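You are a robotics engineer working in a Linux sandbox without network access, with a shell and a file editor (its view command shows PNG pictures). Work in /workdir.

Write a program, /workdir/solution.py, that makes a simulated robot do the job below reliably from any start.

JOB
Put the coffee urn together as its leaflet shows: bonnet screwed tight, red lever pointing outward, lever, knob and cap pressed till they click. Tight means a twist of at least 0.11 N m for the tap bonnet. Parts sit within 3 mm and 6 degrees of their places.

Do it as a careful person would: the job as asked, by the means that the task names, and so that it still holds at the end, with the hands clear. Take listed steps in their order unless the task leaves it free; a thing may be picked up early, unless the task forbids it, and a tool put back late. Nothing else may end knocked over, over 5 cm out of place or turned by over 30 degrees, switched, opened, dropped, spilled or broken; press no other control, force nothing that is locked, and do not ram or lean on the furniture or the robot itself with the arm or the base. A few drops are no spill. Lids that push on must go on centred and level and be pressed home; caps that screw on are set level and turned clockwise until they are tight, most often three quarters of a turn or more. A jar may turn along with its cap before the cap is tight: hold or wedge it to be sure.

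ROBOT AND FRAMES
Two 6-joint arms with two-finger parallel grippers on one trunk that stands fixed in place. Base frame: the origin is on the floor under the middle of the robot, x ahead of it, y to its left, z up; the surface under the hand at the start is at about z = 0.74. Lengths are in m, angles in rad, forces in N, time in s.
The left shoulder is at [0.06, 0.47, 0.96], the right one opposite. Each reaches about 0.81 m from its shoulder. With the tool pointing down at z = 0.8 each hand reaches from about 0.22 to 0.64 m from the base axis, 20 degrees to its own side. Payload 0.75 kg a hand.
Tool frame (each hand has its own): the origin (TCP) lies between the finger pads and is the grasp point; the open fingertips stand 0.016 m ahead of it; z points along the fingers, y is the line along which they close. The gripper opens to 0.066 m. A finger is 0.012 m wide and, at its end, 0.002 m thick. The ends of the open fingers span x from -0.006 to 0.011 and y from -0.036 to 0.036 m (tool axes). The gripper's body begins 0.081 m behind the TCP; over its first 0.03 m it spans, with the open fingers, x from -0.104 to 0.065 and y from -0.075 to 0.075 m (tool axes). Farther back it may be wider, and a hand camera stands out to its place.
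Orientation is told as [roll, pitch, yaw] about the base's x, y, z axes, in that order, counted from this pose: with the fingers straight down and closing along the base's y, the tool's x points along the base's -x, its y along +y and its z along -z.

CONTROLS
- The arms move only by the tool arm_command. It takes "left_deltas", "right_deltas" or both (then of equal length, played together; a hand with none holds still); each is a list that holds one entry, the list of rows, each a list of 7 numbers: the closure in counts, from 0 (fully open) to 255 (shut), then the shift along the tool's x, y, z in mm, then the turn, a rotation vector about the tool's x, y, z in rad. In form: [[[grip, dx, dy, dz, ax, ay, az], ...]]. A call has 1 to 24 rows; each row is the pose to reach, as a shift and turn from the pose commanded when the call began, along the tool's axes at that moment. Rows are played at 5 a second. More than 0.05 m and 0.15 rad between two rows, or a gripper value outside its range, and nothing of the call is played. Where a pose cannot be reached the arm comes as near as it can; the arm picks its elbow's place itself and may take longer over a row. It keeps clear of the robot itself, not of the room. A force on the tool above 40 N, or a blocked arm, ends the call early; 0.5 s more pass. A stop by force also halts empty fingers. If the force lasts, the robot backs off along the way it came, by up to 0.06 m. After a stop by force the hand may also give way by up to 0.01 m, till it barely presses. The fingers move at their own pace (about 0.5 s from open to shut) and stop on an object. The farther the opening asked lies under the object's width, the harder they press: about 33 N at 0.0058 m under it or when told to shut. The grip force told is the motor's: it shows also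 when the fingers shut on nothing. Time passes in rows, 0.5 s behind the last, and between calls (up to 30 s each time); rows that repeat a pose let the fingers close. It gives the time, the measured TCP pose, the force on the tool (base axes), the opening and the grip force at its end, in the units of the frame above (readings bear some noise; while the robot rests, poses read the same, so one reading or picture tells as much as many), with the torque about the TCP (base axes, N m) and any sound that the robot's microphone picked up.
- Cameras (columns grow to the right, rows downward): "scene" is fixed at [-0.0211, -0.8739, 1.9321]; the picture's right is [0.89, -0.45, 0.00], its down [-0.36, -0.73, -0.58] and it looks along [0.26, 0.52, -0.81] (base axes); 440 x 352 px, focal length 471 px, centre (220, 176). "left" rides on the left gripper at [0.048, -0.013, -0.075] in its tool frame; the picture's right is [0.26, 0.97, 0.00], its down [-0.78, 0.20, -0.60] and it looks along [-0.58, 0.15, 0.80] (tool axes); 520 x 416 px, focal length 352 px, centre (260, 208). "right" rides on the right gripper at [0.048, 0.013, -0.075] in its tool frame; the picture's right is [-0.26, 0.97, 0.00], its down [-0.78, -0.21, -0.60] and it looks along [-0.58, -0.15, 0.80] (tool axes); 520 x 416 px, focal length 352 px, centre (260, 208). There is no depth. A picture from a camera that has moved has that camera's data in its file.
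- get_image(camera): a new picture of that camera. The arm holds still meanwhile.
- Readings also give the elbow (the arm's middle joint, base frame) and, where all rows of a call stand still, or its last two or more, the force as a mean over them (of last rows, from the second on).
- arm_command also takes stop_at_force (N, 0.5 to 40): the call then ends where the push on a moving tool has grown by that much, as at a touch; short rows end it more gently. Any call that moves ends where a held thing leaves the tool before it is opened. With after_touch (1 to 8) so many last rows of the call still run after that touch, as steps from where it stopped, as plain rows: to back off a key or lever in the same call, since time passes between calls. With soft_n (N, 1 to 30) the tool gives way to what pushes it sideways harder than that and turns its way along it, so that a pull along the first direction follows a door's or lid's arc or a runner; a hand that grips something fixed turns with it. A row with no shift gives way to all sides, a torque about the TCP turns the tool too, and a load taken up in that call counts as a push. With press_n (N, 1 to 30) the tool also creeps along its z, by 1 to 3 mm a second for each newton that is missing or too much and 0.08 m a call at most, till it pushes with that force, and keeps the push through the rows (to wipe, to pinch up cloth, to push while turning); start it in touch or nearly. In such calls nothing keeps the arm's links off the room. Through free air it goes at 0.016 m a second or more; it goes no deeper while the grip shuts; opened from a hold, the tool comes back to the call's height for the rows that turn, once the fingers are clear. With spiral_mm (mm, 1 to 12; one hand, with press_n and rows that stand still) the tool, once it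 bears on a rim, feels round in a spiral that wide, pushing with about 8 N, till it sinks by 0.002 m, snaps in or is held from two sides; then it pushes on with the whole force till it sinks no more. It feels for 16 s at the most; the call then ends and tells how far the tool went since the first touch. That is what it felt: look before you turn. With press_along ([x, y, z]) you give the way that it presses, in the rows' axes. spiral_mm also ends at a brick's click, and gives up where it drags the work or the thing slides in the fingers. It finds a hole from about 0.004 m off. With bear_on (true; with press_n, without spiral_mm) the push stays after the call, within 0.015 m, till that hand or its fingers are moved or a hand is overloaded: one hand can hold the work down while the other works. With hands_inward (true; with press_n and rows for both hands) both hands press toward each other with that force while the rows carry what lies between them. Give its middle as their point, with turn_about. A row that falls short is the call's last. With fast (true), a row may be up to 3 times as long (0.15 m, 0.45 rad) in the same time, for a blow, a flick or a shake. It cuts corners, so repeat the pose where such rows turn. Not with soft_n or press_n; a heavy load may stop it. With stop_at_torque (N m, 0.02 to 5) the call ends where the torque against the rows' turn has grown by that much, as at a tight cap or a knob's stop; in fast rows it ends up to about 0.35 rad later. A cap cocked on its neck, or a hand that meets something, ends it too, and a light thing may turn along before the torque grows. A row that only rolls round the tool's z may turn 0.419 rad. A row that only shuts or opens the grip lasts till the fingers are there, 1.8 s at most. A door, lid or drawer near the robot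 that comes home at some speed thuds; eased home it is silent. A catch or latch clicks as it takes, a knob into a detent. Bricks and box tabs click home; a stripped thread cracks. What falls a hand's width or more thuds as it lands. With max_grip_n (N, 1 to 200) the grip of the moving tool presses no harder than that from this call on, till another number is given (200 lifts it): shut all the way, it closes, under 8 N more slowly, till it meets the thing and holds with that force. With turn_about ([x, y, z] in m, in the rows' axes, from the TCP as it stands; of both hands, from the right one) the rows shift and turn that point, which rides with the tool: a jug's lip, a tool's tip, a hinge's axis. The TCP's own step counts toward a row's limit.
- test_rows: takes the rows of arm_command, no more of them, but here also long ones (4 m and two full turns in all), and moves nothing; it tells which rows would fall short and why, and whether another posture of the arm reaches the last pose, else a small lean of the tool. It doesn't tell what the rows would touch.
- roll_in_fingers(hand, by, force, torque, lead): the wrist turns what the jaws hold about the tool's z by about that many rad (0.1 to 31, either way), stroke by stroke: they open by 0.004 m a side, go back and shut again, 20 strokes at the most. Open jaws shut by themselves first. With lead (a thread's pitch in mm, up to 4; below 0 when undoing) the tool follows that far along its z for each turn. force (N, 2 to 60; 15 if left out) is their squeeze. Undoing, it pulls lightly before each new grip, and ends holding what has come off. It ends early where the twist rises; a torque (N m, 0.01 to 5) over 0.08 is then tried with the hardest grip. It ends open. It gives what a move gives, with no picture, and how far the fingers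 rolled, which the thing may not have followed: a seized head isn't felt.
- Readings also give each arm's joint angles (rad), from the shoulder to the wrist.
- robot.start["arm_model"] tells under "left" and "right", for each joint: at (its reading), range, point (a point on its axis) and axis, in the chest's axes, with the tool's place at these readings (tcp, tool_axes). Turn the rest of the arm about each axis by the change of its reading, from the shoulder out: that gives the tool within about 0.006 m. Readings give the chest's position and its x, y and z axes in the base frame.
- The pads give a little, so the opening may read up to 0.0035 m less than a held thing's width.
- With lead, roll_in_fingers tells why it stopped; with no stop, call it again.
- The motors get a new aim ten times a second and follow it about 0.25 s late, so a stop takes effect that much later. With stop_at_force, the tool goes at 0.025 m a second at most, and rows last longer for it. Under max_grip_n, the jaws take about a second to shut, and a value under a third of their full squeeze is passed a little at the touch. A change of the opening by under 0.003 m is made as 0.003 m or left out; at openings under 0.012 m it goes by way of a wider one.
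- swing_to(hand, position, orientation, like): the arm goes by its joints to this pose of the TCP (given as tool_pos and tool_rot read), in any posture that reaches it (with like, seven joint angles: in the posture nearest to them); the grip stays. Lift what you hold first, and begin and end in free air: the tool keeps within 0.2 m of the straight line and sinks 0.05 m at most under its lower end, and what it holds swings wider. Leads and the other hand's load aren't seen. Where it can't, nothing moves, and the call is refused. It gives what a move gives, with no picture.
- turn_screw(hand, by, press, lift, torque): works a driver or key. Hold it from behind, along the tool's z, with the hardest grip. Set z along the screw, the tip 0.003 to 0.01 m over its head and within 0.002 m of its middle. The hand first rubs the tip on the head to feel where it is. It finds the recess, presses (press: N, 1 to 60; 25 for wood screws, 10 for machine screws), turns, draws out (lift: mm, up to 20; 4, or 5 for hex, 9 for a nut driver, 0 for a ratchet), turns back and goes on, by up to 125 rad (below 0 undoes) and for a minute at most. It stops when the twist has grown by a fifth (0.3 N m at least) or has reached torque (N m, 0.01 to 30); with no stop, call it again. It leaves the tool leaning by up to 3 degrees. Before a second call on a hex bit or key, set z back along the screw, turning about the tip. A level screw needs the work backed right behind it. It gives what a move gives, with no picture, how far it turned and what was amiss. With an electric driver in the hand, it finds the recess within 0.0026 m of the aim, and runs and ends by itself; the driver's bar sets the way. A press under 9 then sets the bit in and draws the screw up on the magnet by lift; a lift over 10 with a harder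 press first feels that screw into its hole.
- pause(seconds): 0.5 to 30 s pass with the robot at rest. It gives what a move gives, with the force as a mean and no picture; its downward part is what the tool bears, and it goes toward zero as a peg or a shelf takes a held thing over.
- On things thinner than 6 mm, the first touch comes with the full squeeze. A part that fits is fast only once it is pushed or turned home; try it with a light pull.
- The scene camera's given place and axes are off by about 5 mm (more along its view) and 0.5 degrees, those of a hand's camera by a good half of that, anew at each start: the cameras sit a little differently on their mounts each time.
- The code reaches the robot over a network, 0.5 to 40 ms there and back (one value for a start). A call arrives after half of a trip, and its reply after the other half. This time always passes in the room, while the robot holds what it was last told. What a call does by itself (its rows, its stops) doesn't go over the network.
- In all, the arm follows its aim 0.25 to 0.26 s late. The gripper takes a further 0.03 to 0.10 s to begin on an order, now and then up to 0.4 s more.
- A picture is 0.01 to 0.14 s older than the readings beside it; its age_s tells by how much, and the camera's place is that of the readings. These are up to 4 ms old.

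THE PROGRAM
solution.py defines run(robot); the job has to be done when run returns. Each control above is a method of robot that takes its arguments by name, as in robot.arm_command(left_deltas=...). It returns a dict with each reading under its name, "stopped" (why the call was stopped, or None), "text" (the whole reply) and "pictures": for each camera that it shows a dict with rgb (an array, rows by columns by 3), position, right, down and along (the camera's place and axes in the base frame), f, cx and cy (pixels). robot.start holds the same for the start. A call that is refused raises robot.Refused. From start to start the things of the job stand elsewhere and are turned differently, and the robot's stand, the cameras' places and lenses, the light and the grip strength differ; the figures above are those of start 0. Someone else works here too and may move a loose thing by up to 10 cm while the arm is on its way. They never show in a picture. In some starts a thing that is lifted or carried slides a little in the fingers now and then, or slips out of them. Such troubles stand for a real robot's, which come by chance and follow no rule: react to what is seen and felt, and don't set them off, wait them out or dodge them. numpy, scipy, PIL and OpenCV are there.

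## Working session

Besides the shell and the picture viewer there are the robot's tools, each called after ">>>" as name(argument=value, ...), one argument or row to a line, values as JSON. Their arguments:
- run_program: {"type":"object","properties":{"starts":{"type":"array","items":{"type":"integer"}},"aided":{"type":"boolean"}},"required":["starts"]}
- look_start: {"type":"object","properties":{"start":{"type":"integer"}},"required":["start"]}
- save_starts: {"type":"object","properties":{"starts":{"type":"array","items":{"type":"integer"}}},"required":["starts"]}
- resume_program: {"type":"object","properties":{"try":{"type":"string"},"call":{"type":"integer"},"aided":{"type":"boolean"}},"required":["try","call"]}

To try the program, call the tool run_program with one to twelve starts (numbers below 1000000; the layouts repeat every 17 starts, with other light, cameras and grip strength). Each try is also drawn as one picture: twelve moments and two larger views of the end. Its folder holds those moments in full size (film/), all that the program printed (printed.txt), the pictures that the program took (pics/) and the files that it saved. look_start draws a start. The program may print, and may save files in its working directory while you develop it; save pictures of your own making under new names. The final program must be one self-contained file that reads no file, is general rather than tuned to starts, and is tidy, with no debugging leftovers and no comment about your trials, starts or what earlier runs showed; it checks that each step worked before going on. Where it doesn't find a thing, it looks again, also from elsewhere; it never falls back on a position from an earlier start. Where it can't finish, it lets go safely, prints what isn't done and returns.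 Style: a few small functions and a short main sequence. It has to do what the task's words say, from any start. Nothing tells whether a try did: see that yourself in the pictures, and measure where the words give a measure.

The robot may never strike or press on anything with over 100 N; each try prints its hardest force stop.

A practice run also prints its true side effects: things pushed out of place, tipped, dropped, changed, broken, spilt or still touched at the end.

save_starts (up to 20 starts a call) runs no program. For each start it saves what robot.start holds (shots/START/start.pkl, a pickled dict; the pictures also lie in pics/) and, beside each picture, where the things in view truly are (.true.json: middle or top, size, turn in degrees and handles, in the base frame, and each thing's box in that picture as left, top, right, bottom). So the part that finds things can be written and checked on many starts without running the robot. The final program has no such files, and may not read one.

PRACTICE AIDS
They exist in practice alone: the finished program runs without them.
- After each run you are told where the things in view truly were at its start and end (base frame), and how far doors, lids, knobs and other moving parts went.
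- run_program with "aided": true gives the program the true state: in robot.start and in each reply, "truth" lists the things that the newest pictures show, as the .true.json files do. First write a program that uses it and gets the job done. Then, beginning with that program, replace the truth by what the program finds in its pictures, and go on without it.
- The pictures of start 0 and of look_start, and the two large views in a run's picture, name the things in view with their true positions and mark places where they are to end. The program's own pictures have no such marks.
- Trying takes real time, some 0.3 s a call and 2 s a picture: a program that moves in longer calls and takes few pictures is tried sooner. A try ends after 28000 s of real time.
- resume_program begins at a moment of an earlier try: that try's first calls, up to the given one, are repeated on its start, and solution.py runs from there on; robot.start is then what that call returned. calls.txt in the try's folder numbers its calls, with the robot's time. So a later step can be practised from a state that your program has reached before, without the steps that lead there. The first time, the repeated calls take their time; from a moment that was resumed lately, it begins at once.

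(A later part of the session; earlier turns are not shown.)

```bash
cd /workdir && cat src/f_find.py src/g_cell.py dev/hooks.py dev/tr.py
```

```text
# ----------------------------------------------------------------- finding

STEEL, BLACK = (-0.1, 0.06, 0.08), (-1.3, 0.1, 0.06)
RED, RUST, CLEAR = (-1.0, 0.06, 1.1), (-1.3, -0.24, 0.83), (-0.1, 0.1, -0.02)
# Points of each part (mm) with the tints that show there. The parts are looked for in this order.
MARKS = {
    "lid": {(0, 0, 30): (-2.2, 0.22, 0.02), (0, 50, 15): STEEL, (0, -50, 15): STEEL},
    "basket": {(0, 30, 25): STEEL, (0, -30, 25): STEEL},
    "spreader": {(0, 35, 3): STEEL, (0, -35, 3): STEEL},
    "pump": {(0, 0, 5): STEEL},
    "lever": {(0, 0, 14): RED, (32, 0, 14): RED},
    "seal": {(0, 0, 6): RUST, (0, 0, 20): RUST},
    "bonnet": {(0, 0, 14): BLACK},
    "plunger": {(0, 0, 14): STEEL, (0, 0, 52): BLACK},
    "cap": {(0, 0, 9): STEEL},
    "spring": {(0, 0, 8): (-0.7, 0.12, 0.06)},
    "knob": {(0, 0, 15): CLEAR},
    "tube": {(0, 0, 70): (-0.3, 0.14, -0.03)},
}
GRID = 0.0025


class Search:
    """Looks for parts in a set of views. What has been found hides its pixels from later searches."""

    def __init__(self, views, trays, known=()):
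        self.views, self.trays = views, trays
        self.tints = [cv2.blur(view.tints(), (4, 4)) for view in views]
        self.edges = [self.edge_maps(view) for view in views]
        self.open = [view.clear.copy() for view in views]
        self.known = list(trays)
        for body in known:
            self.explain(body)

    @staticmethod
    def edge_maps(view):
        """For eight directions, how clearly an edge runs near each pixel."""
        pixels = np.dstack(np.meshgrid(np.arange(view.rgb.shape[1]), np.arange(view.rgb.shape[0])))
        strengths = [view.edge_strength(pixels, rot_z(k * np.pi / 8)[:2, 0]) for k in range(8)]
        return np.array([cv2.dilate((s / (s + 4)).astype(np.float32), np.ones((3, 3))) for s in strengths])

    def explain(self, body):
        self.known.append(body)
        for view, mask in zip(self.views, self.open):
            for name, solid, frame in body.solids(SHAPES):
                points = frame.out(solid.outline(frame.into(view.camera.p), 0.005)[:, :3])
                if name != "tube" and view.camera.into(points)[:, 2].min() > 0.02:
                    for part in np.array_split(view.pixels(points[np.argsort(points[:, 2])]), 2 if name == "pump" else 1):
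                        cv2.fillConvexPoly(mask, cv2.convexHull(part.round().astype(np.int32)), 0)

    def ground(self, low, high):
        """A grid of places on the table and the trays."""
        x, y = np.mgrid[low[0]:high[0]:GRID, low[1]:high[1]:GRID].reshape(2, -1)
        places = np.c_[x, y, np.full(len(x), TABLE)]
        for tray in self.trays:
            places[outside_tray(tray.pose, places) < -0.005, 2] += 0.004
        return places

    def colour_match(self, marks, attitude, places):
        """For each view and place: whether the marks are in view, and how well their colours agree."""
        points = places[:, None] + attitude.out(np.array(list(marks)) * MM)
        wanted = np.array(list(marks.values()))
        leeway = [0.6, 0.08, 0.035] + np.abs(wanted[:, 2:]) * [0, 0.1, 0.2]
        shown, match = [], []
        for view, tints, mask in zip(self.views, self.tints, self.open):
            pixels = view.pixels(points)
            shown.append(sample(mask, pixels).all((1, 2)))
            match.append(np.exp(-0.3 * (((sample(tints, pixels) - wanted) / leeway)**2).sum(2)).mean(1))
        return np.array(shown), np.array(match)

    def edge_match(self, body, shifts):
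        """For each view and each small shift of the body: how much of its outline is in view, and how well it shows."""
        shown, match = np.zeros((2, len(self.views), len(shifts)))
        for k, (view, maps, mask) in enumerate(zip(self.views, self.edges, self.open)):
            points, tangents = body.edges(view, gap=5)
            pixels, normals = view.normals(points, tangents)
            if view.shows(pixels).any():
                some = slice(None, None, 1 + len(points) // 80)
                u, v = np.clip(view.pixels(points[some] + shifts[:, None]).round().astype(int), 0, np.array(mask.shape[::-1]) - 1).T
                direction = np.round(bearing(normals[some].T) / np.pi * 8).astype(int)[:, None] % 8
                shown[k], match[k] = mask[v, u].mean(0), (mask[v, u] * maps[direction, v, u]).sum(0) / (mask[v, u].sum(0) + 3)
        return shown, match

    def best(self, body, attitudes, places, marks=None):
        """The score and pose of the likeliest place and attitude for the body."""
        trials = []
        for attitude in attitudes:
            colour = np.ones(len(places))
            if marks:
                colour = pooled(*self.colour_match(marks, attitude, places))
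            for tile in tiles(places, colour > 0.35):
                trials.append((colour[tile].max(), attitude, places[tile], colour[tile]))
        scores = [(0.0, None)]
        for _, attitude, spots, colour in sorted(trials, key=lambda trial: -trial[0])[:150]:
            body.pose = attitude + spots.mean(0)
            score = pooled(*self.edge_match(body, spots - spots.mean(0))) * np.sqrt(colour)
            scores.append((score.max(), attitude + spots[score.argmax()]))
        return max(scores, key=lambda entry: entry[0])

    def part(self, name, low, high, fallen):
        body = Body(name, Pose())
        score, body.pose = self.best(body, attitudes(name, fallen), self.ground(low, high), MARKS[name])
        return score, body

    def urn(self, pieces, low, high):
        pot = Body("pot", Pose())
        score, pose = self.best(pot, [Pose()], self.ground(low, high)[::2] * [1, 1, 0] + TABLE * UP)
        urn = Body("urn", pose, pieces)
        turns = [Pose(R=rot_z(yaw)) for yaw in np.radians(np.arange(120, 240, 1.5))]
        second, urn.pose = self.best(urn.only(("tap", "gauge")), turns, pose.p[None])
        return min(score, second), urn


def pooled(shown, match):
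    """The mean over the views that show a place, with a little doubt where these are few."""
    return (shown * match).sum(0) / (shown.sum(0) + 0.4)


def tiles(places, chosen):
    """The indices of the chosen places, in groups that lie close together."""
    index = np.flatnonzero(chosen)
    keys = (places[index, :2] // 0.05) @ [1, 1000]
    return [index[keys == key] for key in np.unique(keys)]


def attitudes(name, fallen):
    """The ways in which a part may rest."""
    if fallen:
        return [lying(name, yaw) for yaw in HEADINGS]
    if name == "lever":
        return [pose for yaw in HEADINGS for pose in (Pose(R=rot_z(yaw)), standing(name, yaw))]
    return [Pose(UP * (0.008 if name == "spreader" else 0))]


# ------------------------------------------------------------------- scene

PARKED = (0.25, 0.45, 1.08)
SURVEY = [(0.28, 0.20, 1.03, -0.3, -0.4), (0.50, 0.22, 1.03, 1.4, -0.4), (0.36, 0.25, 1.02, 0.9, 0.2), (0.43, 0.46, 1.01, 0.3, -0.4),
          (0.52, 0.39, 1.02, -1.1, -0.4), (0.25, 0.52, 1.02, -1.5, -0.4), (0.33, 0.28, 1.02, -0.9, 0.15)]
HALVES = {"right": ((0.18, -0.66), (0.72, 0.06)), "left": ((0.18, -0.06), (0.72, 0.66))}
LEFT_TRAY_PARTS = ("lid", "spreader", "knob")
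TUBE_HOLDER = np.array([35, -85, 4]) * MM


def station(arm, x, y, z, heading=0.0, tilt=0.0):
    """A pose given for the left arm, mirrored for the right one."""
    return hand_pose((x, arm.side * y, z), arm.side * heading, tilt)


class Cell:
    """The two arms and what is known about the things on the table."""

    def __init__(self, robot):
        self.arms = [Arm(robot, "right"), Arm(robot, "left")]
        self.bodies = {}
        self.pieces = {piece: Pose() for piece in ("pot", "handles", "tap", "gauge")}
        self.surveys = 0

    @property
    def urn(self):
        return self.bodies["urn"]

    @property
    def things(self):
        return list(self.bodies.values())

    def other(self, arm):
        return self.arms[arm is self.arms[0]]

    def obstacles(self, arm):
        return Obstacles([body for body in self.things if body is not arm.held])

    def travel(self, arm, goal, posture):
        """Takes the hand to its goal, in a posture like the one in which it is going to work."""
        if not arm.steadying:
            self.park(self.other(arm))
        for q in way_to(arm, arm.joints(goal, posture), self.obstacles(arm)):
            arm.swing(q)

    def park(self, arm):
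        goal = station(arm, *PARKED)
        if not arm.steadying and norm(arm.pose.p - goal.p) > 0.03:
            for q in way_to(arm, arm.joints(goal), self.obstacles(arm)):
                arm.swing(q)

    def reachable(self, arm, pose, posture):
        q = arm.joints(pose, posture)
        return joint_room(q) > 0 and np.abs(q - posture).max() < 1.2 and self.obstacles(arm).room(arm, q, arm.width) > 1.5


def survey(arm, offset):
    """Looks over the arm's half of the table and calibrates the arm on the way. Returns the views and the tray."""
    views = []
    arm.open()
    for x, y, z, heading, tilt in SURVEY:
        arm.swing(arm.joints(station(arm, x, y, z, heading + offset, tilt)))
        views.append(arm.look())
    arm.swing(arm.joints(station(arm, *PARKED)))
    calibrate_mount(arm, views)
    calibrate_colour(arm, views)
    for view in views:
        view.place()
        view.mask_fingers()
    return views, Body(f"{arm.name} tray", calibrate_arm(arm, views))


def find_part(name, searches, holder):
    """Looks where the part belongs first. Another place or a lying part has to match clearly better."""
    near, far = ("left", "right") if name in LEFT_TRAY_PARTS else ("right", "left")
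    places = [(near, *HALVES[near], False, 0), (near, *HALVES[near], True, 0.08), (far, *HALVES[far], False, 0.08), (far, *HALVES[far], True, 0.1)]
    if name == "tube":
        places.insert(0, (near, holder - 0.003, holder + 0.003, False, -0.2))
    best = 0.12, None
    for side, low, high, fallen, handicap in places:
        if best[0] < 0.4:
            score, body = searches[side].part(name, low, high, fallen)
            best = max(best, (score - handicap, body), key=lambda entry: entry[0])
    return best[1]


def find_things(cell, views, trays):
    """Finds the urn and the parts that are not yet on it."""
    everywhere = views["right"] + views["left"]
    score, urn = Search(everywhere, trays).urn(cell.pieces, (0.33, -0.25), (0.68, 0.25))
    if score < 0.2:
        raise Trouble("the urn is not in view")
    cell.bodies = {body.name: body for body in (*trays, urn)}
    searches = {side: Search(views[side], trays, [urn]) for side in views}
    for name in MARKS:
        part = None if name in cell.pieces else find_part(name, searches, trays[0].pose.out(TUBE_HOLDER))
        if part:
            cell.bodies[name] = part
            for search in searches.values():
                search.explain(part)
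    for part in cell.things[3:]:
        close = sorted(everywhere, key=lambda view: norm(view.camera.p - part.pose.p) + (not view.shows(view.pixels(part.pose.p))))
        locate(part, close[:3], cell.things, 2 * MM)


def locate(part, views, others, leeway):
    """Refits a loose part. Unless it looks clearly askew, it is taken to rest as it was thought to."""
    turn = 0.1 if part.name == "lever" or part.fallen else 0.01
    steady = spread(leeway, 0.5 * leeway, 0.1 if part.name == "lever" else 0.01, turn)
    return refit_either(part, views, others, steady, spread(leeway, 0.7 * leeway, 0.1, turn))


def take_stock(cell):
    """Surveys the whole table, each time from somewhat other angles."""
    offset, views, trays = 0.25 * np.sin(2 * cell.surveys), {}, []
    cell.surveys += 1
    for arm in cell.arms:
        views[arm.name], tray = survey(arm, offset)
        trays.append(tray)
    find_things(cell, views, trays)


# ===== dev hooks
import pickle, time, copy
LOG = dict(views=[], fits=[], moves=[], notes=[])
TRUTH = {}
NAMES={'coffee urn':'urn','tap plunger':'plunger','tap spring':'spring','tap bonnet':'bonnet','tap lever':'lever','gauge seal':'seal','gauge tube':'tube','gauge cap':'cap','pump tube':'pump','grounds basket':'basket','water spreader':'spreader','urn lid':'lid','sight knob':'knob'}
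np.set_printoptions(precision=1, suppress=True, linewidth=200, floatmode='fixed')
def true_pose(t):
    n=t['name'];R=rot_z(np.radians(t['yaw']-90));p=np.r_[t['centre'][:2],t['foot_top_z'][0]]
    if n=='coffee urn': p=p+R@[-.027,-.026,0]
    if n=='tap lever': p=p+R@[-.0165,0,0]
    return Pose(p,R)
def plain(b): return dict(name=b.name, pose=(b.pose.p.copy(), b.pose.R.copy()), pieces={k:(v.p.copy(), v.R.copy()) for k,v in b.pieces.items()}, cov=b.covariance.copy())
def _look(self):
    r = self.robot.get_image(camera=self.name); pic = r['pictures'][self.name]
    v = View(self, pic); v.index = len(LOG['views'])
    for t in r.get('truth') or []:
        if t['name'] in NAMES: TRUTH[NAMES[t['name']]] = dict(t, view=v.index)
    LOG['views'].append(dict(arm=self.name, q=self.q, width=self.width, f=pic['f'], cx=pic['cx'], cy=pic['cy'], t=self.reply['t'], truth=r.get('truth'),
        jpg=cv2.imencode('.png', pic['rgb'])[1]))
    return v
Arm.look = _look
_refit = refit
VERBOSE = True; SURVEYED = [0]
def refit(body, views, others=()):
    before = plain(body); p0 = body.pose; view = views[-1]
    q = _refit(body, views, others)
    import sys
    f = sys._getframe(1); tag = f.f_code.co_name
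    if tag == 'refit_either': tag = sys._getframe(2).f_code.co_name + '*'
    LOG['fits'].append(dict(view=view.index, views=[v.index for v in views], tag=tag, before=before, after=plain(body), quality=q, others=[plain(o) for o in others if o is not body]))
    if VERBOSE and view.index >= SURVEYED[0]: print(f"  fit{len(LOG['fits'])-1} v{view.index} {tag} {'+'.join(list(body.pieces)[:2])} q{q:.2f} d", p0.twist_to(body.pose)*[1e3,1e3,1e3,57.3,57.3,57.3])
    return q
_play = Arm.play
def play(self, aims, **options):
    q0 = self.q; _play(self, aims, **options); r = self.reply; n = self.name
    extra = [l for l in r['text'].split('\n') if not l.startswith(('t:', 'left_', 'right_', 'chest', 'left joints allow', 'right joints allow')) and l.strip()]
    LOG['moves'].append(dict(arm=n, q0=q0, aims=np.array(aims), q=self.q, trim=self.trim.copy(), F=r[n+'_contact_force'], T=r[n+'_wrist_torque'], t=r['t'], w=self.width, g=r[n+'_grasp_force'], extra=extra, held=self.held and self.held.name))
    extra = [l for l in extra if 'picture' not in l.lower() and not l.startswith(('truth', 'stops so far'))]
    if extra or r['stopped']: print('  TEXT', r['t'], r['stopped'], [e[:150] for e in extra[:3]])
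Arm.play = play
def dump(cell):
    LOG['cal'] = {a.name: dict(zero=a.zero, shift=a.shift, mount=(a.mount.p, a.mount.R), table_colour=a.table_colour) for a in cell.arms}
    pickle.dump(LOG, open('log.pkl', 'wb'))
def force(arm): return np.array(arm.reply[arm.name+'_contact_force'])
_print, _trace = print, open('trace.txt', 'w')
def print(*a, file=None, **k): _print(*a, file=_trace, flush=True, **k)
import traceback, os
def now(cell=None): return f"t{CELL[0].arms[0].reply['t']:.0f}/{CELL[0].arms[1].reply['t']:.0f} {time.strftime('%X')}"
CELL = []
def rel(name):
    t, u = TRUTH.get(name), TRUTH.get('urn')
    if not t or not u: return ''
    up = true_pose(u); f = FITS[name]; c = up.into(np.array(t['centre'])) * 1000 - np.r_[f.site, f.seat + SHAPES[name][0].top * 500]
    if name == 'lever': c[0] -= 16
    return f"TRUE v{t['view']} d{c} tilt {t['tilt']} yaw {wrap(np.radians(t['yaw'] - u['yaw'])) * 57.3:.0f} urn {(up.p * 1000).round()[:2]} {u['yaw']} {u['tilt']}"
def wrapped(name, after=None, before=None):
    inner = globals()[name]
    def outer(*a, **k):
        if before: before(*a, **k)
        r = inner(*a, **k)
        if after: after(r, *a, **k)
        return r
    globals()[name] = outer
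def lat(job): return (job.part.pose.p - job.place(job.height).p)[:2] * 1000
def tilt_of(g): return round(np.degrees(np.arctan2(-g.R[2,0], -g.R[2,2])))
def _stock(r, cell):
    SURVEYED[0] = 0; out = []
    for n, b in cell.bodies.items():
        if n in TRUTH:
            c = b.pose.out(UP * SHAPES[n][0].top / 2 + [.016 * (n == 'lever'), 0, 0]) if n != 'urn' else b.pose.p
            e = norm((c - (TRUTH[n]['centre'] if n != 'urn' else true_pose(TRUTH[n]).p))[:2]) * 1e3
            if e > 8 or b.fallen != (TRUTH[n]['tilt'] > 50): out.append(f"{n} off {e:.0f} fallen {b.fallen} {TRUTH[n]}")
    print('STOCK', now(), 'missing', [n for n in FITS if n not in cell.bodies and n not in cell.pieces], out)
wrapped('take_stock', _stock, lambda cell: SURVEYED.__setitem__(0, 1e9))
wrapped('clear_hands', None, lambda cell: CELL or CELL.append(cell))
wrapped('fit_part', lambda r, cell, n: dump(cell), lambda cell, n: print('==', n, now()))
wrapped('plan', lambda r, *a: print(f' route {r.arm.name} c{r.cost:.1f} tilt {tilt_of(r.grasp)}', r.spot and (r.spot.p * 1000).round()))
wrapped('grip', lambda r, arm, part: print(f" grip w{arm.width * 1000:.1f} g{arm.reply[arm.name + '_grasp_force']}"))
wrapped('expect', None, lambda b, v, o: print(f"  expect {b.name} v{v.index} {match(b, [v], o):.2f}"))
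wrapped('engage', lambda r, job: print(f' engaged h{job.height:.1f} lat', lat(job)))
wrapped('lower', lambda r, arm, goal: print(f' lowered {arm.name[0]} left', (arm.pose.p - goal.p) * 1000, 'F', force(arm)))
wrapped('push', lambda r, arm, goal, F: print(f'  push {arm.name[0]} {-F[2]:.0f} left', (arm.pose.p - goal.p) * 1000, 'F', force(arm), f'w{arm.width * 1000:.1f}'))
wrapped('screw', lambda r, job: print(f' screwed h{job.height:.1f}', np.round(np.array(job.twists) * 100).astype(int), job.fastened))
wrapped('tamp', None, lambda job: print(' TAMP'))
wrapped('grip_again', None, lambda job: print(' AGAIN'))
def _insp(r, job):
    e = job.place(job.fit.seat).inv() @ job.part.pose; d = rot_z(job.route.turn) @ e.p * 1000
    print(f' INSPECT {job.name} {r:.2f} d{d} lean {np.degrees(e.lean):.1f} yaw {np.degrees(e.yaw):.0f} fast {job.fastened}', rel(job.name))
wrapped('inspect', _insp)
_look2 = Arm.look; SEEN = {}
def look(self):
    v = _look2(self)
    for n, t in TRUTH.items():
        if t['view'] == v.index:
            c = np.array(t['centre']); held = any(a.held and a.held.name == n for a in CELL[0].arms)
            if n in SEEN and not held and not SEEN[n][1] and norm(c - SEEN[n][0]) > 0.005: print('  MOVED', n, f'v{SEEN[n][2]}->v{v.index}', ((c - SEEN[n][0]) * 1000).round(), 'to', (c * 1000).round(), 'tilt', t['tilt'])
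            SEEN[n] = c, held, v.index
    return v
Arm.look = look
def _hold(r, arm, view, others=()):
    t = TRUTH.get(arm.held.name)
    if t and t['view'] == view.index:
        c = arm.held.pose.out(UP * SHAPES[arm.held.name][0].top / 2 + [.016 * (arm.held.name == 'lever'), 0, 0])
        print('  hold err', (c - t['centre']) * 1000, f"lean {np.degrees(arm.held.pose.lean):.0f}/{t['tilt']} w{arm.width * 1000:.1f}")
wrapped('check_hold', _hold)
_run = run
def run(robot):
    try: _run(robot)
    except Exception: traceback.print_exc(file=_trace); traceback.print_exc()
    print('END', now()); dump(CELL[0])
    _print(' | '.join(l.strip() for l in open('trace.txt') if not l.startswith((' ', '==', 'STOCK')))[-400:])
```

```bash
cd /workdir && grep -v "  fit" runs/018_start38/trace.txt | cut -c1-170 | head -230
```

```text
STOCK t21/35 23:27:18 missing [] []
== plunger t21/35 23:27:18
 route right c0.5 tilt 20 None
  expect urn v15 0.59
  expect plunger v16 0.68
  expect plunger v17 0.64
 grip w5.7 g32.1
  hold err [ 5.6 -1.7  2.5] lean 2/1 w5.7
  hold err [ 4.3 -2.7  1.2] lean 1/0 w5.7
 lowered r left [0.3 0.5 6.8] F [0.9 1.7 1.4]
 engaged h48.8 lat [0.4 0.4]
  push r 3 left [ 0.1 -0.1  5.1] F [-0.6 -2.0  6.0] w5.7
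  push r 4 left [0.2 0.1 5.0] F [ 2.3  2.6 13.0] w5.7
  push r 5 left [0.4 0.0 4.9] F [ 1.0  2.1 14.6] w5.7
  expect plunger v20 0.65
 INSPECT plunger 0.26 d[ 0.3 -0.1 -0.7] lean 0.2 yaw 0 fast False TRUE v20 d[-0.4 -1.5  0.5] tilt 0 yaw 107 urn [537.0  41.0] -93.0 0
== spring t106/35 23:28:29
 route right c0.6 tilt 20 None
  expect urn v22 0.59
  expect spring v23 0.64
  expect spring v24 0.48
 grip w13.2 g9.2
  hold err [ 6.8 -0.6 -2.6] lean 1/4 w12.7
  hold err [ 6.3 -0.3 -2.4] lean 1/4 w12.7
 lowered r left [-0.1 -0.5  0.1] F [-2.9 -5.0 -1.6]
 engaged h77.6 lat [-0.1 -0.6]
  expect spring v27 0.47
 INSPECT spring 0.45 d[-0.2  0.4 -1.3] lean 0.2 yaw -0 fast False TRUE v27 d[ 0.5 -0.5  0.3] tilt 0 yaw -42 urn [537.0  41.0] -93.0 0
== bonnet t159/35 23:29:31
 route right c1.1 tilt 30 None
  expect urn v29 0.61
  expect bonnet v30 0.71
  expect bonnet v31 0.73
 grip w36.7 g18.3
  hold err [ 4.2 -2.4  0.7] lean 0/1 w36.7
  hold err [ 4.5 -2.8  1.0] lean 1/1 w36.7
 lowered r left [1.4 1.0 3.7] F [-0.2  1.5  2.1]
 engaged h69.8 lat [1.5 1.1]
 screwed h58.7 [ 0 -2 -6 -5  0 -5 -4 -4 -5 -5 -8 -3 -7 -6 -8 -3 -2 -5 -4  0 -3 10 10] True
  expect bonnet v34 0.48
 INSPECT bonnet 0.23 d[-0.2 -0.1 -0.7] lean 0.7 yaw -0 fast True TRUE v34 d[-0.5  0.5  0.2] tilt 0 yaw -82 urn [535.0  40.0] -93.0 0
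== lever t461/35 23:34:43
 route right c1.4 tilt 20 None
  expect urn v36 0.62
  expect lever v37 0.65
  expect lever v38 0.46
 grip w17.0 g32.6
  hold err [ 3.2 -2.7  3.7] lean 3/3 w17.0
  hold err [ 3.0 -3.7  3.3] lean 1/5 w17.0
 lowered r left [ 0.3  1.0 18.7] F [4.2 8.0 0.5]
  hold err [ 2.8 -2.4  4.2] lean 1/5 w17.0
 lowered r left [ 0.3  0.3 18.7] F [-2.4 -5.0 -0.3]
 lowered r left [ 0.7  0.7 18.5] F [3.0 7.4 4.7]
 lowered r left [-0.1 -0.3  6.4] F [0.3 1.2 3.6]
 engaged h101.4 lat [-0.1 -0.2]
  push r 3 left [-0.1 -0.6  6.4] F [-0.4 -1.2  8.7] w16.7
  push r 6 left [ 0.1 -1.0  5.7] F [ 0.6  0.2 14.0] w16.7
  push r 8 left [-1.0 -1.1  5.0] F [ 0.6 -0.9 14.7] w16.7
  TEXT 528.2 None ['heard: snap']
  push r 11 left [-2.8 -0.6  3.0] F [-3.6 -3.5 17.4] w16.7
  expect lever v42 0.62
 INSPECT lever 0.24 d[-0.1 -0.1 -0.3] lean 0.1 yaw 1 fast True TRUE v42 d[0.5 1.4 0.1] tilt 0 yaw 0 urn [535.0  40.0] -93.0 0
== seal t536/35 23:36:16
 route right c0.8 tilt 30 None
  expect urn v44 0.54
  expect seal v45 0.70
  expect seal v46 0.66
 grip w14.6 g4.9
  hold err [ 1.0 -3.0  1.8] lean 1/0 w14.6
  hold err [ 1.0 -2.4  0.8] lean 1/0 w14.6
 lowered r left [ 0.5  0.7 14.2] F [-1.5  0.1  0.2]
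 engaged h56.2 lat [0.6 0.7]
  expect urn v50 0.64
 lowered l left [ 0.6 -0.6 10.4] F [-0.3  0.0  1.9]
  push l 5 left [ 0.3 -0.6 10.4] F [ 2.0 -1.9  9.1] w16.2
  push l 10 left [ 0.2 -0.2 10.3] F [ 5.4 -5.0 15.7] w16.5
  push r 3 left [ 0.3 -0.5 13.6] F [3.3 2.9 5.6] w10.8
  push r 4 left [ 0.3 -0.6 13.5] F [1.5 1.6 6.7] w10.8
  push r 7 left [-0.1 -0.5 13.1] F [ 4.9  4.1 10.8] w10.8
  push r 10 left [-1.8 -1.2  8.8] F [ 3.6  4.3 11.0] w10.8
  push r 9 left [-2.9 -1.7  7.4] F [-2.2 -1.9 13.4] w10.5
  push r 10 left [-3.3 -1.9  4.2] F [ 0.7  0.7 14.3] w10.5
  push r 10 left [-3.7 -2.3  1.1] F [-1.4  0.2 15.2] w10.5
  push r 10 left [-3.7 -2.2  0.1] F [-1.6 -0.5 16.8] w10.8
  expect seal v51 0.63
 INSPECT seal 0.25 d[-0.3  0.2 -0.7] lean 0.2 yaw -0 fast False TRUE v51 d[-0.5  1.1  0.8] tilt 0 yaw 173 urn [534.0  40.0] -92.0 0
== tube t613/604 23:38:09
 route right c0.5 tilt 20 None
  expect urn v53 0.59
  expect tube v54 0.36
  expect tube v55 0.37
 grip w10.5 g23.5
  hold err [ 3.4 -3.2  0.3] lean 1/0 w10.5
  hold err [ 3.8 -2.6  0.9] lean 1/0 w10.5
 lowered r left [0.8 0.5 3.1] F [-2.4 -1.1  0.3]
 engaged h45.2 lat [1.2 0.8]
  push r 3 left [0.1 0.0 3.2] F [-4.5 -3.1  5.5] w10.5
  push r 6 left [-0.1  0.1  3.2] F [-1.8 -2.0 11.2] w10.5
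  push r 7 left [-0.3  0.0  3.1] F [-4.4 -2.8 10.6] w10.5
  expect tube v58 0.28
 INSPECT tube 0.61 d[-0.1  0.1 -1.8] lean 0.3 yaw -0 fast False TRUE v58 d[-0.5  1.1  0.2] tilt 0 yaw 82 urn [534.0  40.0] -92.0 0
== cap t660/604 23:39:05
 route right c0.4 tilt 20 None
  expect urn v60 0.50
  expect cap v61 0.49
  expect cap v62 0.30
cap: the cap is not where it was
STOCK t695/710 23:40:01 missing [] []
== cap t695/710 23:40:01
 route right c0.5 tilt 20 None
  expect urn v78 0.54
  expect cap v79 0.54
  expect cap v80 0.27
cap: the cap is not where it was
STOCK t755/770 23:41:05 missing [] []
== cap t755/770 23:41:05
 route right c0.4 tilt 20 None
  expect urn v96 0.56
  expect cap v97 0.53
  expect cap v98 0.26
cap: the cap is not where it was
STOCK t820/835 23:42:10 missing [] []
== cap t820/835 23:42:10
 route right c0.4 tilt 20 None
  expect urn v114 0.54
  expect cap v115 0.49
  expect cap v116 0.25
cap: the cap is not where it was
STOCK t882/897 23:43:11 missing [] ["cap off 8 fallen False {'name': 'gauge cap', 'centre': [0.451, -0.459, 0.748], 'size': [0.02, 0.02, 0.017], 'yaw': 180.0, 'tilt': 0, 
== cap t882/897 23:43:11
 route right c0.4 tilt 20 None
  expect urn v132 0.52
  expect cap v133 0.53
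  expect cap v134 0.30
 grip w18.9 g33.4
  hold err [ 3.0 -3.1  1.0] lean 0/1 w18.9
  hold err [ 3.7 -3.0  0.7] lean 0/1 w18.9
 lowered r left [1.1 1.2 6.9] F [4.2 2.4 3.7]
 engaged h158.9 lat [1.3 1.3]
  push r 3 left [0.4 0.8 6.5] F [-0.2 -0.7  8.8] w18.9
  push r 6 left [0.5 1.2 6.4] F [ 6.1  4.0 14.2] w18.9
  push r 8 left [-0.2  0.9  6.7] F [ 1.8  1.7 15.0] w18.9
  TEXT 950.5 None ['heard: snap']
  push r 12 left [-1.5 -0.2  4.7] F [-2.6 -2.9 16.0] w18.9
  expect cap v137 0.62
 INSPECT cap 0.36 d[-0.5  0.9  0.1] lean 0.3 yaw -0 fast True TRUE v137 d[-0.4  0.1 -0.5] tilt 0 yaw -143 urn [534.0  40.0] -92.0 0
== pump t957/897 23:44:13
 route right c1.8 tilt 50 None
  expect urn v139 0.71
  expect pump v140 0.59
  expect pump v141 0.56
 grip w10.5 g33.4
  hold err [ 4.7 -2.5  1.8] lean 0/1 w10.5
  hold err [ 4.3 -2.5  1.6] lean 0/1 w10.5
 lowered r left [1.1 0.6 5.6] F [-1.2 -0.8 -0.5]
 engaged h39.7 lat [2.0 1.2]
  push r 3 left [1.2 0.4 5.8] F [1.5 1.2 7.0] w10.5
  push r 5 left [1.1 0.4 5.9] F [3.9 5.4 9.7] w10.5
  expect pump v144 0.51
 INSPECT pump 0.59 d[ 0.0 -0.1  1.8] lean 0.1 yaw 0 fast False TRUE v144 d[-1.1  0.0  0.1] tilt 0 yaw 62 urn [534.0  40.0] -92.0 0
== basket t1005/897 23:45:01
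 route right c2.5 tilt 40 None
  expect urn v146 0.68
  expect basket v147 0.58
  expect basket v148 0.47
 grip w18.6 g33.3
  hold err [ 4.1 -1.7  1.7] lean 1/1 w17.8
  hold err [ 4.1 -2.0  1.6] lean 1/0 w17.8
 lowered r left [ 0.0 -0.9 18.6] F [-2.1 -3.0 -1.8]
 engaged h132.6 lat [ 0.0 -1.1]
  push r 3 left [-2.0 -3.1  9.1] F [-4.9 -4.8  0.3] w17.8
  push r 2 left [-1.9 -2.7  3.0] F [1.8 1.1 1.4] w17.8
  push r 2 left [-1.8 -2.3 -2.8] F [0.6 0.5 1.0] w17.8
  expect basket v151 0.68
 INSPECT basket 0.18 d[-0.2  0.4  0.2] lean 0.3 yaw 0 fast False TRUE v151 d[-0.2  2.0  0.3] tilt 0 yaw -66 urn [534.0  40.0] -92.0 0
== spreader t1067/897 23:46:21
 route left c0.7 tilt 30 None
  expect urn v153 0.64
  expect spreader v154 0.59
  expect spreader v155 0.55
 grip w21.3 g33.0
  hold err [1.6 0.5 1.7] lean 1/1 w21.3
  hold err [1.2 0.8 1.3] lean 0/0 w21.3
 lowered l left [ 0.5 -0.7  0.5] F [ 5.0 -4.8  1.7]
 engaged h155.5 lat [ 0.5 -0.8]
  expect spreader v158 0.63
 INSPECT spreader 0.16 d[-0.3  0.2 -0.4] lean 0.3 yaw 0 fast False TRUE v158 d[-0.2  2.0 -0.5] tilt 0 yaw 156 urn [534.0  40.0] -92.0 0
== lid t1070/1124 23:47:40
 route left c0.6 tilt 30 None
  expect urn v160 0.63
  expect lid v161 0.73
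  expect lid v162 0.66
 grip w39.4 g33.0
  hold err [1.3 0.5 1.3] lean 0/0 w39.4
  hold err [ 1.6 -0.4  0.2] lean 0/0 w39.4
 lowered l left [ 0.5 -0.8  5.1] F [-3.1  3.1 -1.1]
 engaged h167.6 lat [ 0.7 -1.0]
  push l 3 left [-0.8 -0.5  3.6] F [0.3 0.0 0.7] w39.7
  push l 4 left [-1.1 -0.4  3.1] F [-3.3  3.5  5.6] w39.2
  push l 5 left [-1.3 -0.4  3.1] F [-1.3  0.1  8.6] w39.2
  expect lid v165 0.68
 INSPECT lid 0.35 d[0.2 0.2 1.0] lean 0.1 yaw -0 fast False TRUE v165 d[ 0.9 -0.9  1.3] tilt 0 yaw 40 urn [535.0  39.0] -92.0 0
== knob t1070/1168 23:48:50
 route left c0.8 tilt 30 None
  expect urn v167 0.65
  expect knob v168 0.51
  expect knob v169 0.35
 grip w34.6 g33.4
  hold err [1.0 0.4 0.8] lean 1/1 w34.3
  hold err [ 1.7 -0.0  1.5] lean 0/1 w34.3
 lowered l left [-0.0 -0.6  5.3] F [-0.6  0.7 -0.2]
 engaged h198.3 lat [-0.0 -0.7]
  push l 3 left [-0.0 -0.5  4.9] F [ 4.7 -2.9  5.9] w34.3
  push l 6 left [-0.1 -0.3  4.8] F [ 0.9 -1.8  7.4] w34.3
  push l 8 left [-0.6  0.2  4.6] F [ 8.6 -6.3 13.1] w34.3
  push l 11 left [-1.2  0.8  4.8] F [ 4.6 -4.0 11.6] w34.3
  push l 14 left [-1.4  1.5  4.8] F [ 4.9 -5.3 14.5] w34.6
  push l 17 left [-1.8  2.0  4.7] F [ 7.6 -7.1 17.7] w34.6
  TEXT 1210.3 None ['heard: snap']
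  push l 20 left [-3.5  2.2  4.1] F [ 5.0 -4.4 18.0] w34.6
  expect knob v172 0.34
 INSPECT knob 0.36 d[ 0.2 -0.2 -1.0] lean 0.3 yaw 0 fast True TRUE v172 d[ 0.9 -0.9  0.3] tilt 0 yaw 43 urn [535.0  39.0] -92.0 0
The urn is assembled.
END t1217/1220 23:50:18
```

```bash
cd /workdir && for s in 34 46; do echo "#### $s"; grep -v "  fit" runs/018_start$s/trace.txt | grep -v "hold err" | cut -c1-200 | head -70; done; echo "#### 35"; grep -v "hold err" runs/018_start35/trace.txt | sed -n '/== seal/,$p' | cut -c1-200 | head -80
```

```text
#### 34
STOCK t18/32 23:27:24 missing [] []
== plunger t18/32 23:27:24
 route right c0.3 tilt 10 None
  MOVED urn v13->v14 [ 55.0 -32.0   1.0] to [ 549.0 -108.0  828.0] tilt 0
  expect urn v15 0.08
plunger: the urn is not where it was
STOCK t83/97 23:28:36 missing [] []
== plunger t83/97 23:28:36
 route right c0.3 tilt 10 None
  expect urn v31 0.57
  expect plunger v32 0.69
  expect plunger v33 0.60
 grip w5.8 g24.6
 lowered r left [ 1.0  1.5 27.7] F [4.7 4.8 1.2]
 lowered r left [0.7 0.3 3.7] F [1.9 2.1 2.0]
 engaged h45.7 lat [1.0 0.5]
  push r 3 left [0.7 0.3 3.6] F [-0.6  0.6  7.3] w5.8
  push r 5 left [0.9 0.1 3.6] F [2.6 2.4 9.9] w5.8
  expect plunger v37 0.74
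 INSPECT plunger 0.10 d[-0.2 -0.2  0.1] lean 0.2 yaw 0 fast False TRUE v37 d[-1.6  0.0  0.5] tilt 0 yaw -11 urn [582.0 -87.0] -99.0 0
== spring t182/97 23:30:00
 route right c0.6 tilt 20 None
  expect urn v39 0.60
  expect spring v40 0.60
  expect spring v41 0.51
 grip w13.2 g7.3
 lowered r left [-0.3 -0.5 -0.2] F [ 0.4  1.0 -2.0]
 engaged h77.3 lat [-0.4 -0.5]
  expect spring v44 0.42
 INSPECT spring 0.09 d[ 0.1 -0.2  0.1] lean 0.1 yaw -0 fast False TRUE v44 d[-0.7  0.2  0.3] tilt 0 yaw -109 urn [582.0 -87.0] -99.0 0
== bonnet t237/97 23:30:59
 route right c0.6 tilt 20 None
  expect urn v46 0.60
  expect bonnet v47 0.60
  expect bonnet v48 0.61
 grip w36.7 g18.9
 lowered r left [-0.2  0.4  4.9] F [-2.9 -3.5 -0.7]
 engaged h70.9 lat [-0.1  0.4]
 screwed h58.0 [ -3  -1  -1  -9  -6  -3  -7  -3  -8  -6  -3 -10  -5  -3  -4 -10  -7  -5  -7  -7  12   6  17  19] True
  MOVED plunger v50->v51 [-4.0 -5.0  0.0] to [447.0 -71.0 819.0] tilt 0
  MOVED spring v50->v51 [-4.0 -5.0  0.0] to [447.0 -71.0 824.0] tilt 0
  expect bonnet v51 0.52
 INSPECT bonnet 2.19 d[4.5 4.7 0.9] lean 3.0 yaw -0 fast True TRUE v51 d[-0.4  0.4  0.2] tilt 0 yaw 173 urn [578.0 -88.0] -98.0 0
 AGAIN
 grip w37.0 g18.8
 screwed h61.8 [ -3  -1  -1  -9  -6  -3  -7  -3  -8  -6  -3 -10  -5  -3  -4 -10  -7  -5  -7  -7  12   6  17  19  13] True
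  expect bonnet v52 0.55
 INSPECT bonnet 2.28 d[4.8 4.9 0.5] lean 2.5 yaw -0 fast True TRUE v52 d[-0.4  0.4  0.2] tilt 0 yaw 173 urn [578.0 -88.0] -98.0 0
 AGAIN
 grip w36.7 g19.7
 screwed h61.9 [ -3  -1  -1  -9  -6  -3  -7  -3  -8  -6  -3 -10  -5  -3  -4 -10  -7  -5  -7  -7  12   6  17  19  13  18] True
  expect bonnet v53 0.53
 INSPECT bonnet 2.25 d[4.9 4.6 0.6] lean 2.6 yaw -0 fast True TRUE v53 d[-0.4  0.4  0.2] tilt 0 yaw 173 urn [578.0 -88.0] -98.0 0
bonnet: the bonnet does not sit right
STOCK t582/596 23:38:00 missing [] ["bonnet off 397 fallen True {'name': 'tap bonnet', 'centre': [0.447, -0.07, 0.821], 'size': [0.038, 0.038, 0.034], 'yaw': 75.0, 'tilt': 0, 'foot_top_z': [0.804, 0.8
== bonnet t582/596 23:38:00
 route right c3.8 tilt 50 [300.0 -40.0 740.0]
  expect bonnet v68 0.23
bonnet: the bonnet is not where it was
STOCK t647/661 23:39:14 missing [] ["bonnet off 51 fallen False {'name': 'tap bonnet', 'centre': [0.447, -0.07, 0.821], 'size': [0.038, 0.038, 0.034], 'yaw': 75.0, 'tilt': 0, 'foot_top_z': [0.804, 0.8
== bonnet t647/661 23:39:14
bonnet: there is no way to take the bonnet
STOCK t705/719 23:40:31 missing [] ["bonnet off 268 fallen True {'name': 'tap bonnet', 'centre': [0.447, -0.07, 0.821], 'size': [0.038, 0.038, 0.034], 'yaw': 75.0, 'tilt': 0, 'foot_top_z': [0.804, 0.8
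== bonnet t705/719 23:40:31
 route right c6.1 tilt 60 None
  expect urn v98 0.56
  expect bonnet v99 0.53
  expect bonnet v100 0.25
bonnet: the bonnet is not where it was
STOCK t782/796 23:42:05 missing [] ["bonnet off 431 fallen True {'name': 'tap bonnet', 'centre': [0.447, -0.07, 0.821], 'size': [0.038, 0.038, 0.034], 'yaw': 75.0, 'tilt': 0, 'foot_top_z': [0.804, 0.8
#### 46
STOCK t18/32 23:27:27 missing [] []
== plunger t18/32 23:27:27
 route right c1.1 tilt 40 None
  expect urn v15 0.56
  expect plunger v16 0.68
  expect plunger v17 0.66
 grip w5.6 g27.8
 lowered r left [-0.1  0.2  3.3] F [-2.2 -2.1 -0.8]
 engaged h45.3 lat [-0.2  0.4]
  push r 3 left [-0.1  0.3  2.9] F [2.6 4.2 8.0] w5.6
  push r 5 left [-0.1  0.4  3.0] F [2.5 3.8 9.1] w5.6
  expect plunger v20 0.69
 INSPECT plunger 0.17 d[-0.1  0.1 -0.5] lean 0.2 yaw -0 fast False TRUE v20 d[-1.5 -1.8  0.5] tilt 0 yaw 117 urn [574.0 119.0] -89.0 0
== spring t114/32 23:28:47
 route right c1.6 tilt 40 None
  expect urn v22 0.66
  expect spring v23 0.52
  expect spring v24 0.38
 grip w12.6 g7.9
 lowered r left [ 0.4 -0.2 -1.2] F [ 3.7  5.5 -0.6]
 engaged h76.3 lat [ 0.5 -0.2]
  expect spring v27 0.45
 INSPECT spring 0.37 d[-0.1  0.1 -1.1] lean 0.1 yaw -0 fast False TRUE v27 d[-1.5 -0.8  0.3] tilt 0 yaw 52 urn [574.0 119.0] -89.0 0
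== bonnet t163/32 23:29:40
 route right c2.4 tilt 40 None
  expect urn v29 0.62
  expect bonnet v30 0.68
  expect bonnet v31 0.60
 grip w36.4 g16.2
 lowered r left [0.1 0.3 4.3] F [-1.8 -1.7  0.3]
 engaged h70.3 lat [0.0 0.3]
  TEXT 454.9 stopped in row 4 (right hand): the held thing left the tool; the commanded pose is now the measured one ['stopped in row 4 (right hand): the held thing left the tool; the commanded pose i
bonnet: the bonnet slipped out of the fingers
  MOVED urn v33->v34 [-9.0 -3.0  0.0] to [538.0  90.0 827.0] tilt 0
  MOVED plunger v33->v34 [-11.0 -30.0   0.0] to [431.0  89.0 819.0] tilt 0
  MOVED spring v33->v34 [-11.0 -29.0   0.0] to [431.0  89.0 824.0] tilt 0
STOCK t478/492 23:36:01 missing [] ["bonnet off 345 fallen True {'name': 'tap bonnet', 'centre': [0.43, 0.089, 0.822], 'size': [0.038, 0.038, 0.034], 'yaw': -22.0, 'tilt': 0, 'foot_top_z': [0.805, 0.8
== bonnet t478/492 23:36:01
 route right c8.2 tilt 75 [397.0  60.0 758.0]
  expect bonnet v48 0.43
  expect bonnet v49 0.29
bonnet: the bonnet is not where it was
STOCK t547/561 23:37:26 missing [] ["bonnet off 555 fallen True {'name': 'tap bonnet', 'centre': [0.43, 0.089, 0.822], 'size': [0.038, 0.038, 0.034], 'yaw': -22.0, 'tilt': 0, 'foot_top_z': [0.805, 0.8
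== bonnet t547/561 23:37:26
 route right c3.5 tilt 50 [380.0  60.0 740.0]
  expect bonnet v64 0.17
bonnet: the bonnet is not where it was
STOCK t613/627 23:38:44 missing [] ["bonnet off 232 fallen True {'name': 'tap bonnet', 'centre': [0.43, 0.089, 0.822], 'size': [0.038, 0.038, 0.034], 'yaw': -22.0, 'tilt': 0, 'foot_top_z': [0.805, 0.8
== bonnet t613/627 23:38:44
 route left c6.1 tilt 60 None
  expect urn v80 0.44
  expect bonnet v81 0.37
  expect bonnet v82 0.25
bonnet: the bonnet is not where it was
STOCK t689/704 23:40:17 missing [] ["bonnet off 345 fallen True {'name': 'tap bonnet', 'centre': [0.43, 0.089, 0.822], 'size': [0.038, 0.038, 0.034], 'yaw': -22.0, 'tilt': 0, 'foot_top_z': [0.805, 0.8
== bonnet t689/704 23:40:17
 route right c8.2 tilt 75 [397.0  60.0 758.0]
  expect bonnet v97 0.42
  expect bonnet v98 0.35
bonnet: the fingers missed the bonnet
Not done: bonnet, lever, seal, tube, cap, pump, basket, spreader, lid, knob.
END t754/755 23:40:56
#### 35
== seal t623/33 23:37:52
 route right c0.9 tilt 20 None
  fit83 v44 scout pot+handles q0.56 d [-0.9  0.4  0.8 -0.3 -0.3  0.1]
  expect urn v44 0.57
  fit84 v44 scout gauge q0.50 d [-0.1 -0.3  0.7 -0.0 -0.0 -0.0]
  fit85 v45 locate* seal q0.72 d [ 0.8  0.3  0.2  0.1  0.0 -0.0]
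  fit86 v45 locate* seal q0.73 d [ 0.8  0.7  0.4  0.8 -0.1 -0.0]
  expect seal v45 0.72
  fit87 v46 locate* seal q0.69 d [ 0.3  0.5  0.2  0.2  0.0 -0.0]
  fit88 v46 locate* seal q0.69 d [ 0.3  0.6  0.2  0.6  0.0 -0.0]
  expect seal v46 0.68
 grip w15.5 g4.9
  fit89 v47 check_hold* seal q0.37 d [ 0.9 -0.1 -0.3 -0.1 -0.0  0.0]
  fit90 v47 check_hold* seal q0.37 d [ 0.8  0.5 -0.9  0.6 -0.0 -0.0]
  fit91 v48 check_hold* seal q0.40 d [ 0.3 -0.1 -0.4 -0.1 -0.0  0.0]
  fit92 v48 check_hold* seal q0.48 d [-1.1 -4.7 -2.0 -3.6  0.2  0.2]
  fit93 v48 glance gauge q0.48 d [ 0.2 -0.0  0.5 -0.0  0.0  0.0]
 lowered r left [ 0.7 -0.6  9.8] F [ 1.3 -0.2  1.8]
 engaged h51.8 lat [ 0.8 -0.6]
  fit94 v50 scout pot+handles q0.67 d [ 7.3 -4.0 -1.5  0.3 -0.0 -0.5]
  expect urn v50 0.67
  fit95 v50 scout pot q0.75 d [-0.0  0.0  0.1  0.0  0.0 -0.0]
 lowered l left [ 1.1 -1.4 12.2] F [-2.9  2.6 -0.1]
  push l 5 left [ 1.0 -0.4 10.5] F [ 2.7 -1.9  8.0] w15.8
  push l 10 left [ 0.5  0.1 10.5] F [ 2.5 -2.8 13.0] w15.8
  push r 3 left [ 0.6 -0.8  9.6] F [2.4 1.5 8.8] w12.2
  push r 6 left [ 0.5 -3.9  7.1] F [ 3.9  2.2 10.0] w12.2
  push r 6 left [ 0.6 -7.4  5.2] F [-0.2 -0.9 10.5] w12.2
  push r 7 left [  0.5 -14.1  -2.4] F [-6.4 -4.2 10.7] w11.9
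  fit96 v51 glance gauge q0.51 d [ 2.2  0.4  0.1 -0.0  0.0  0.0]
  fit97 v51 inspect* seal q0.36 d [-0.1 -0.4 -5.3  0.2 -0.1 -0.0]
  fit98 v51 inspect* seal q0.56 d [  1.3  -0.4 -10.6  -0.1   0.5  -0.0]
  expect seal v51 0.56
 INSPECT seal 3.55 d[ -1.4   0.3 -10.5] lean 0.5 yaw -0 fast False TRUE v51 d[-1.4  4.7  7.8] tilt 30 yaw -71 urn [570.0 -54.0] -93.0 0
 AGAIN
seal: the fingers missed the seal
STOCK t737/753 23:40:42 missing ['seal'] []
== seal t737/753 23:40:42
seal: the seal was not found
STOCK t785/800 23:41:36 missing ['seal'] []
== seal t785/800 23:41:36
seal: the seal was not found
STOCK t834/849 23:42:35 missing ['seal'] []
== seal t834/849 23:42:35
seal: the seal was not found
STOCK t884/899 23:43:33 missing ['seal'] []
== seal t884/899 23:43:33
seal: the seal was not found
Not done: seal, tube, cap, pump, basket, spreader, lid, knob.
END t919/920 23:43:44
```

```bash
cd /workdir && cat dev/rl.py dev/cr.py; ls runs/018_start35 runs/018_start35/* | head -30; cd dev && python3 rl.py 018_start35 85 88 89 91 92 93 98 v51
```

```text
from off import *
load('defg')
class Run:
    def __init__(s,name):
        s.dir=sorted(glob.glob(f'/workdir/runs/{name}*'))[-1];s.L=pickle.load(open(s.dir+'/log.pkl','rb'));s.cache={}
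    def arm(s,n):
        a=Arm.__new__(Arm);c=s.L['cal'][n];a.name=n;a.side=1 if n=='left' else -1;a.zero=c['zero'];a.shift=c['shift'];a.mount=Pose(*c['mount']);a.table_colour=c['table_colour'];a.held=None;return a
    def view(s,i):
        if i not in s.cache:
            d=s.L['views'][i];a=s.arm(d['arm']);a.q=d['q'];a.width=d['width']
            v=View(a,dict(d,rgb=cv2.imdecode(d['jpg'],1)));v.truth={NAMES.get(t['name'],t['name']):t for t in d['truth'] or []};v.index=i;s.cache[i]=v
        return s.cache[i]
    def body(s,d):
        b=Body(d['name'],Pose(*d['pose']),{k:Pose(*v) for k,v in d['pieces'].items()});b.covariance=d['cov'];return b
    def fit(s,i):
        f=s.L['fits'][i];return s.view(f['view']),s.body(f['before']),s.body(f['after']),[s.body(o) for o in f['others']],f
    def show(s,i,size=390,which='after',full=False):
        v,b0,b1,o,f=s.fit(i);b=b1 if which=='after' else b0
        if full or 'urn' in b.pieces: im=cv2.resize(overlay(v,[b],o),(size,size*4//5),interpolation=cv2.INTER_AREA)
        else:
            P=b.edges(v,o)[0];P=P if len(P) else b.pose.p[None];c=(P.max(0)+P.min(0))/2;im=overlay(v,[b],o,c,max(.018,.6*norm(P.max(0)-P.min(0))),size)
        return im,f"{i} {f['tag'][-8:]} {list(b.pieces)[-1]} {f['quality']:.2f}"
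    def raw(s,i,size=390): return cv2.resize(gam(s.view(i).rgb)[::-1,::-1],(size,size*4//5),interpolation=cv2.INTER_AREA),f'v{i}'
if __name__=='__main__':
    r=Run(sys.argv[1]);A=sys.argv[2:];size=520 if len(A)<=3 else 390 if len(A)<=8 else 310
    o=[r.raw(int(a[1:]),size) if a[0]=='v' else r.show(int(a[1:]),size,full=True) if a[0]=='F' else r.show(int(a[1:]),size,'before') if a[0]=='b' else r.show(int(a),size) for a in A]
    sheet([x[0] for x in o],'/workdir/view/a.png',min(len(A),1560//size),[x[1] for x in o])
from rl import *
def crop(r,i,name,half=.035,size=300,dz=0):
    v=r.view(i);t=v.truth[name];c=np.array(t['centre'])+dz*UP
    return overlay(v,[],[],c,half,size),f'v{i} {name}'
if __name__=='__main__':
    o=[]
    for a in sys.argv[2:]:
        run,name,ids=a.split(':');r=Run(run)
        o+=[crop(r,int(i),name,float(sys.argv[1])) for i in ids.split(',')]
    sheet([x[0] for x in o],'/workdir/view/a.png',min(len(o),4),[x[1] for x in o])
runs/018_start35/calls.txt
runs/018_start35/film.png
runs/018_start35/log.pkl
runs/018_start35/printed.txt
runs/018_start35/solution.py
runs/018_start35/trace.txt

runs/018_start35:
calls.txt
film
film.png
log.pkl
pics
printed.txt
solution.py
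trace.txt

runs/018_start35/film:
00_0s.png
01_58s.png
02_82s.png
03_118s.png
04_167s.png
05_231s.png
06_285s.png
07_393s.png
08_544s.png
09_711s.png
10_789s.png
11_920s.png
```

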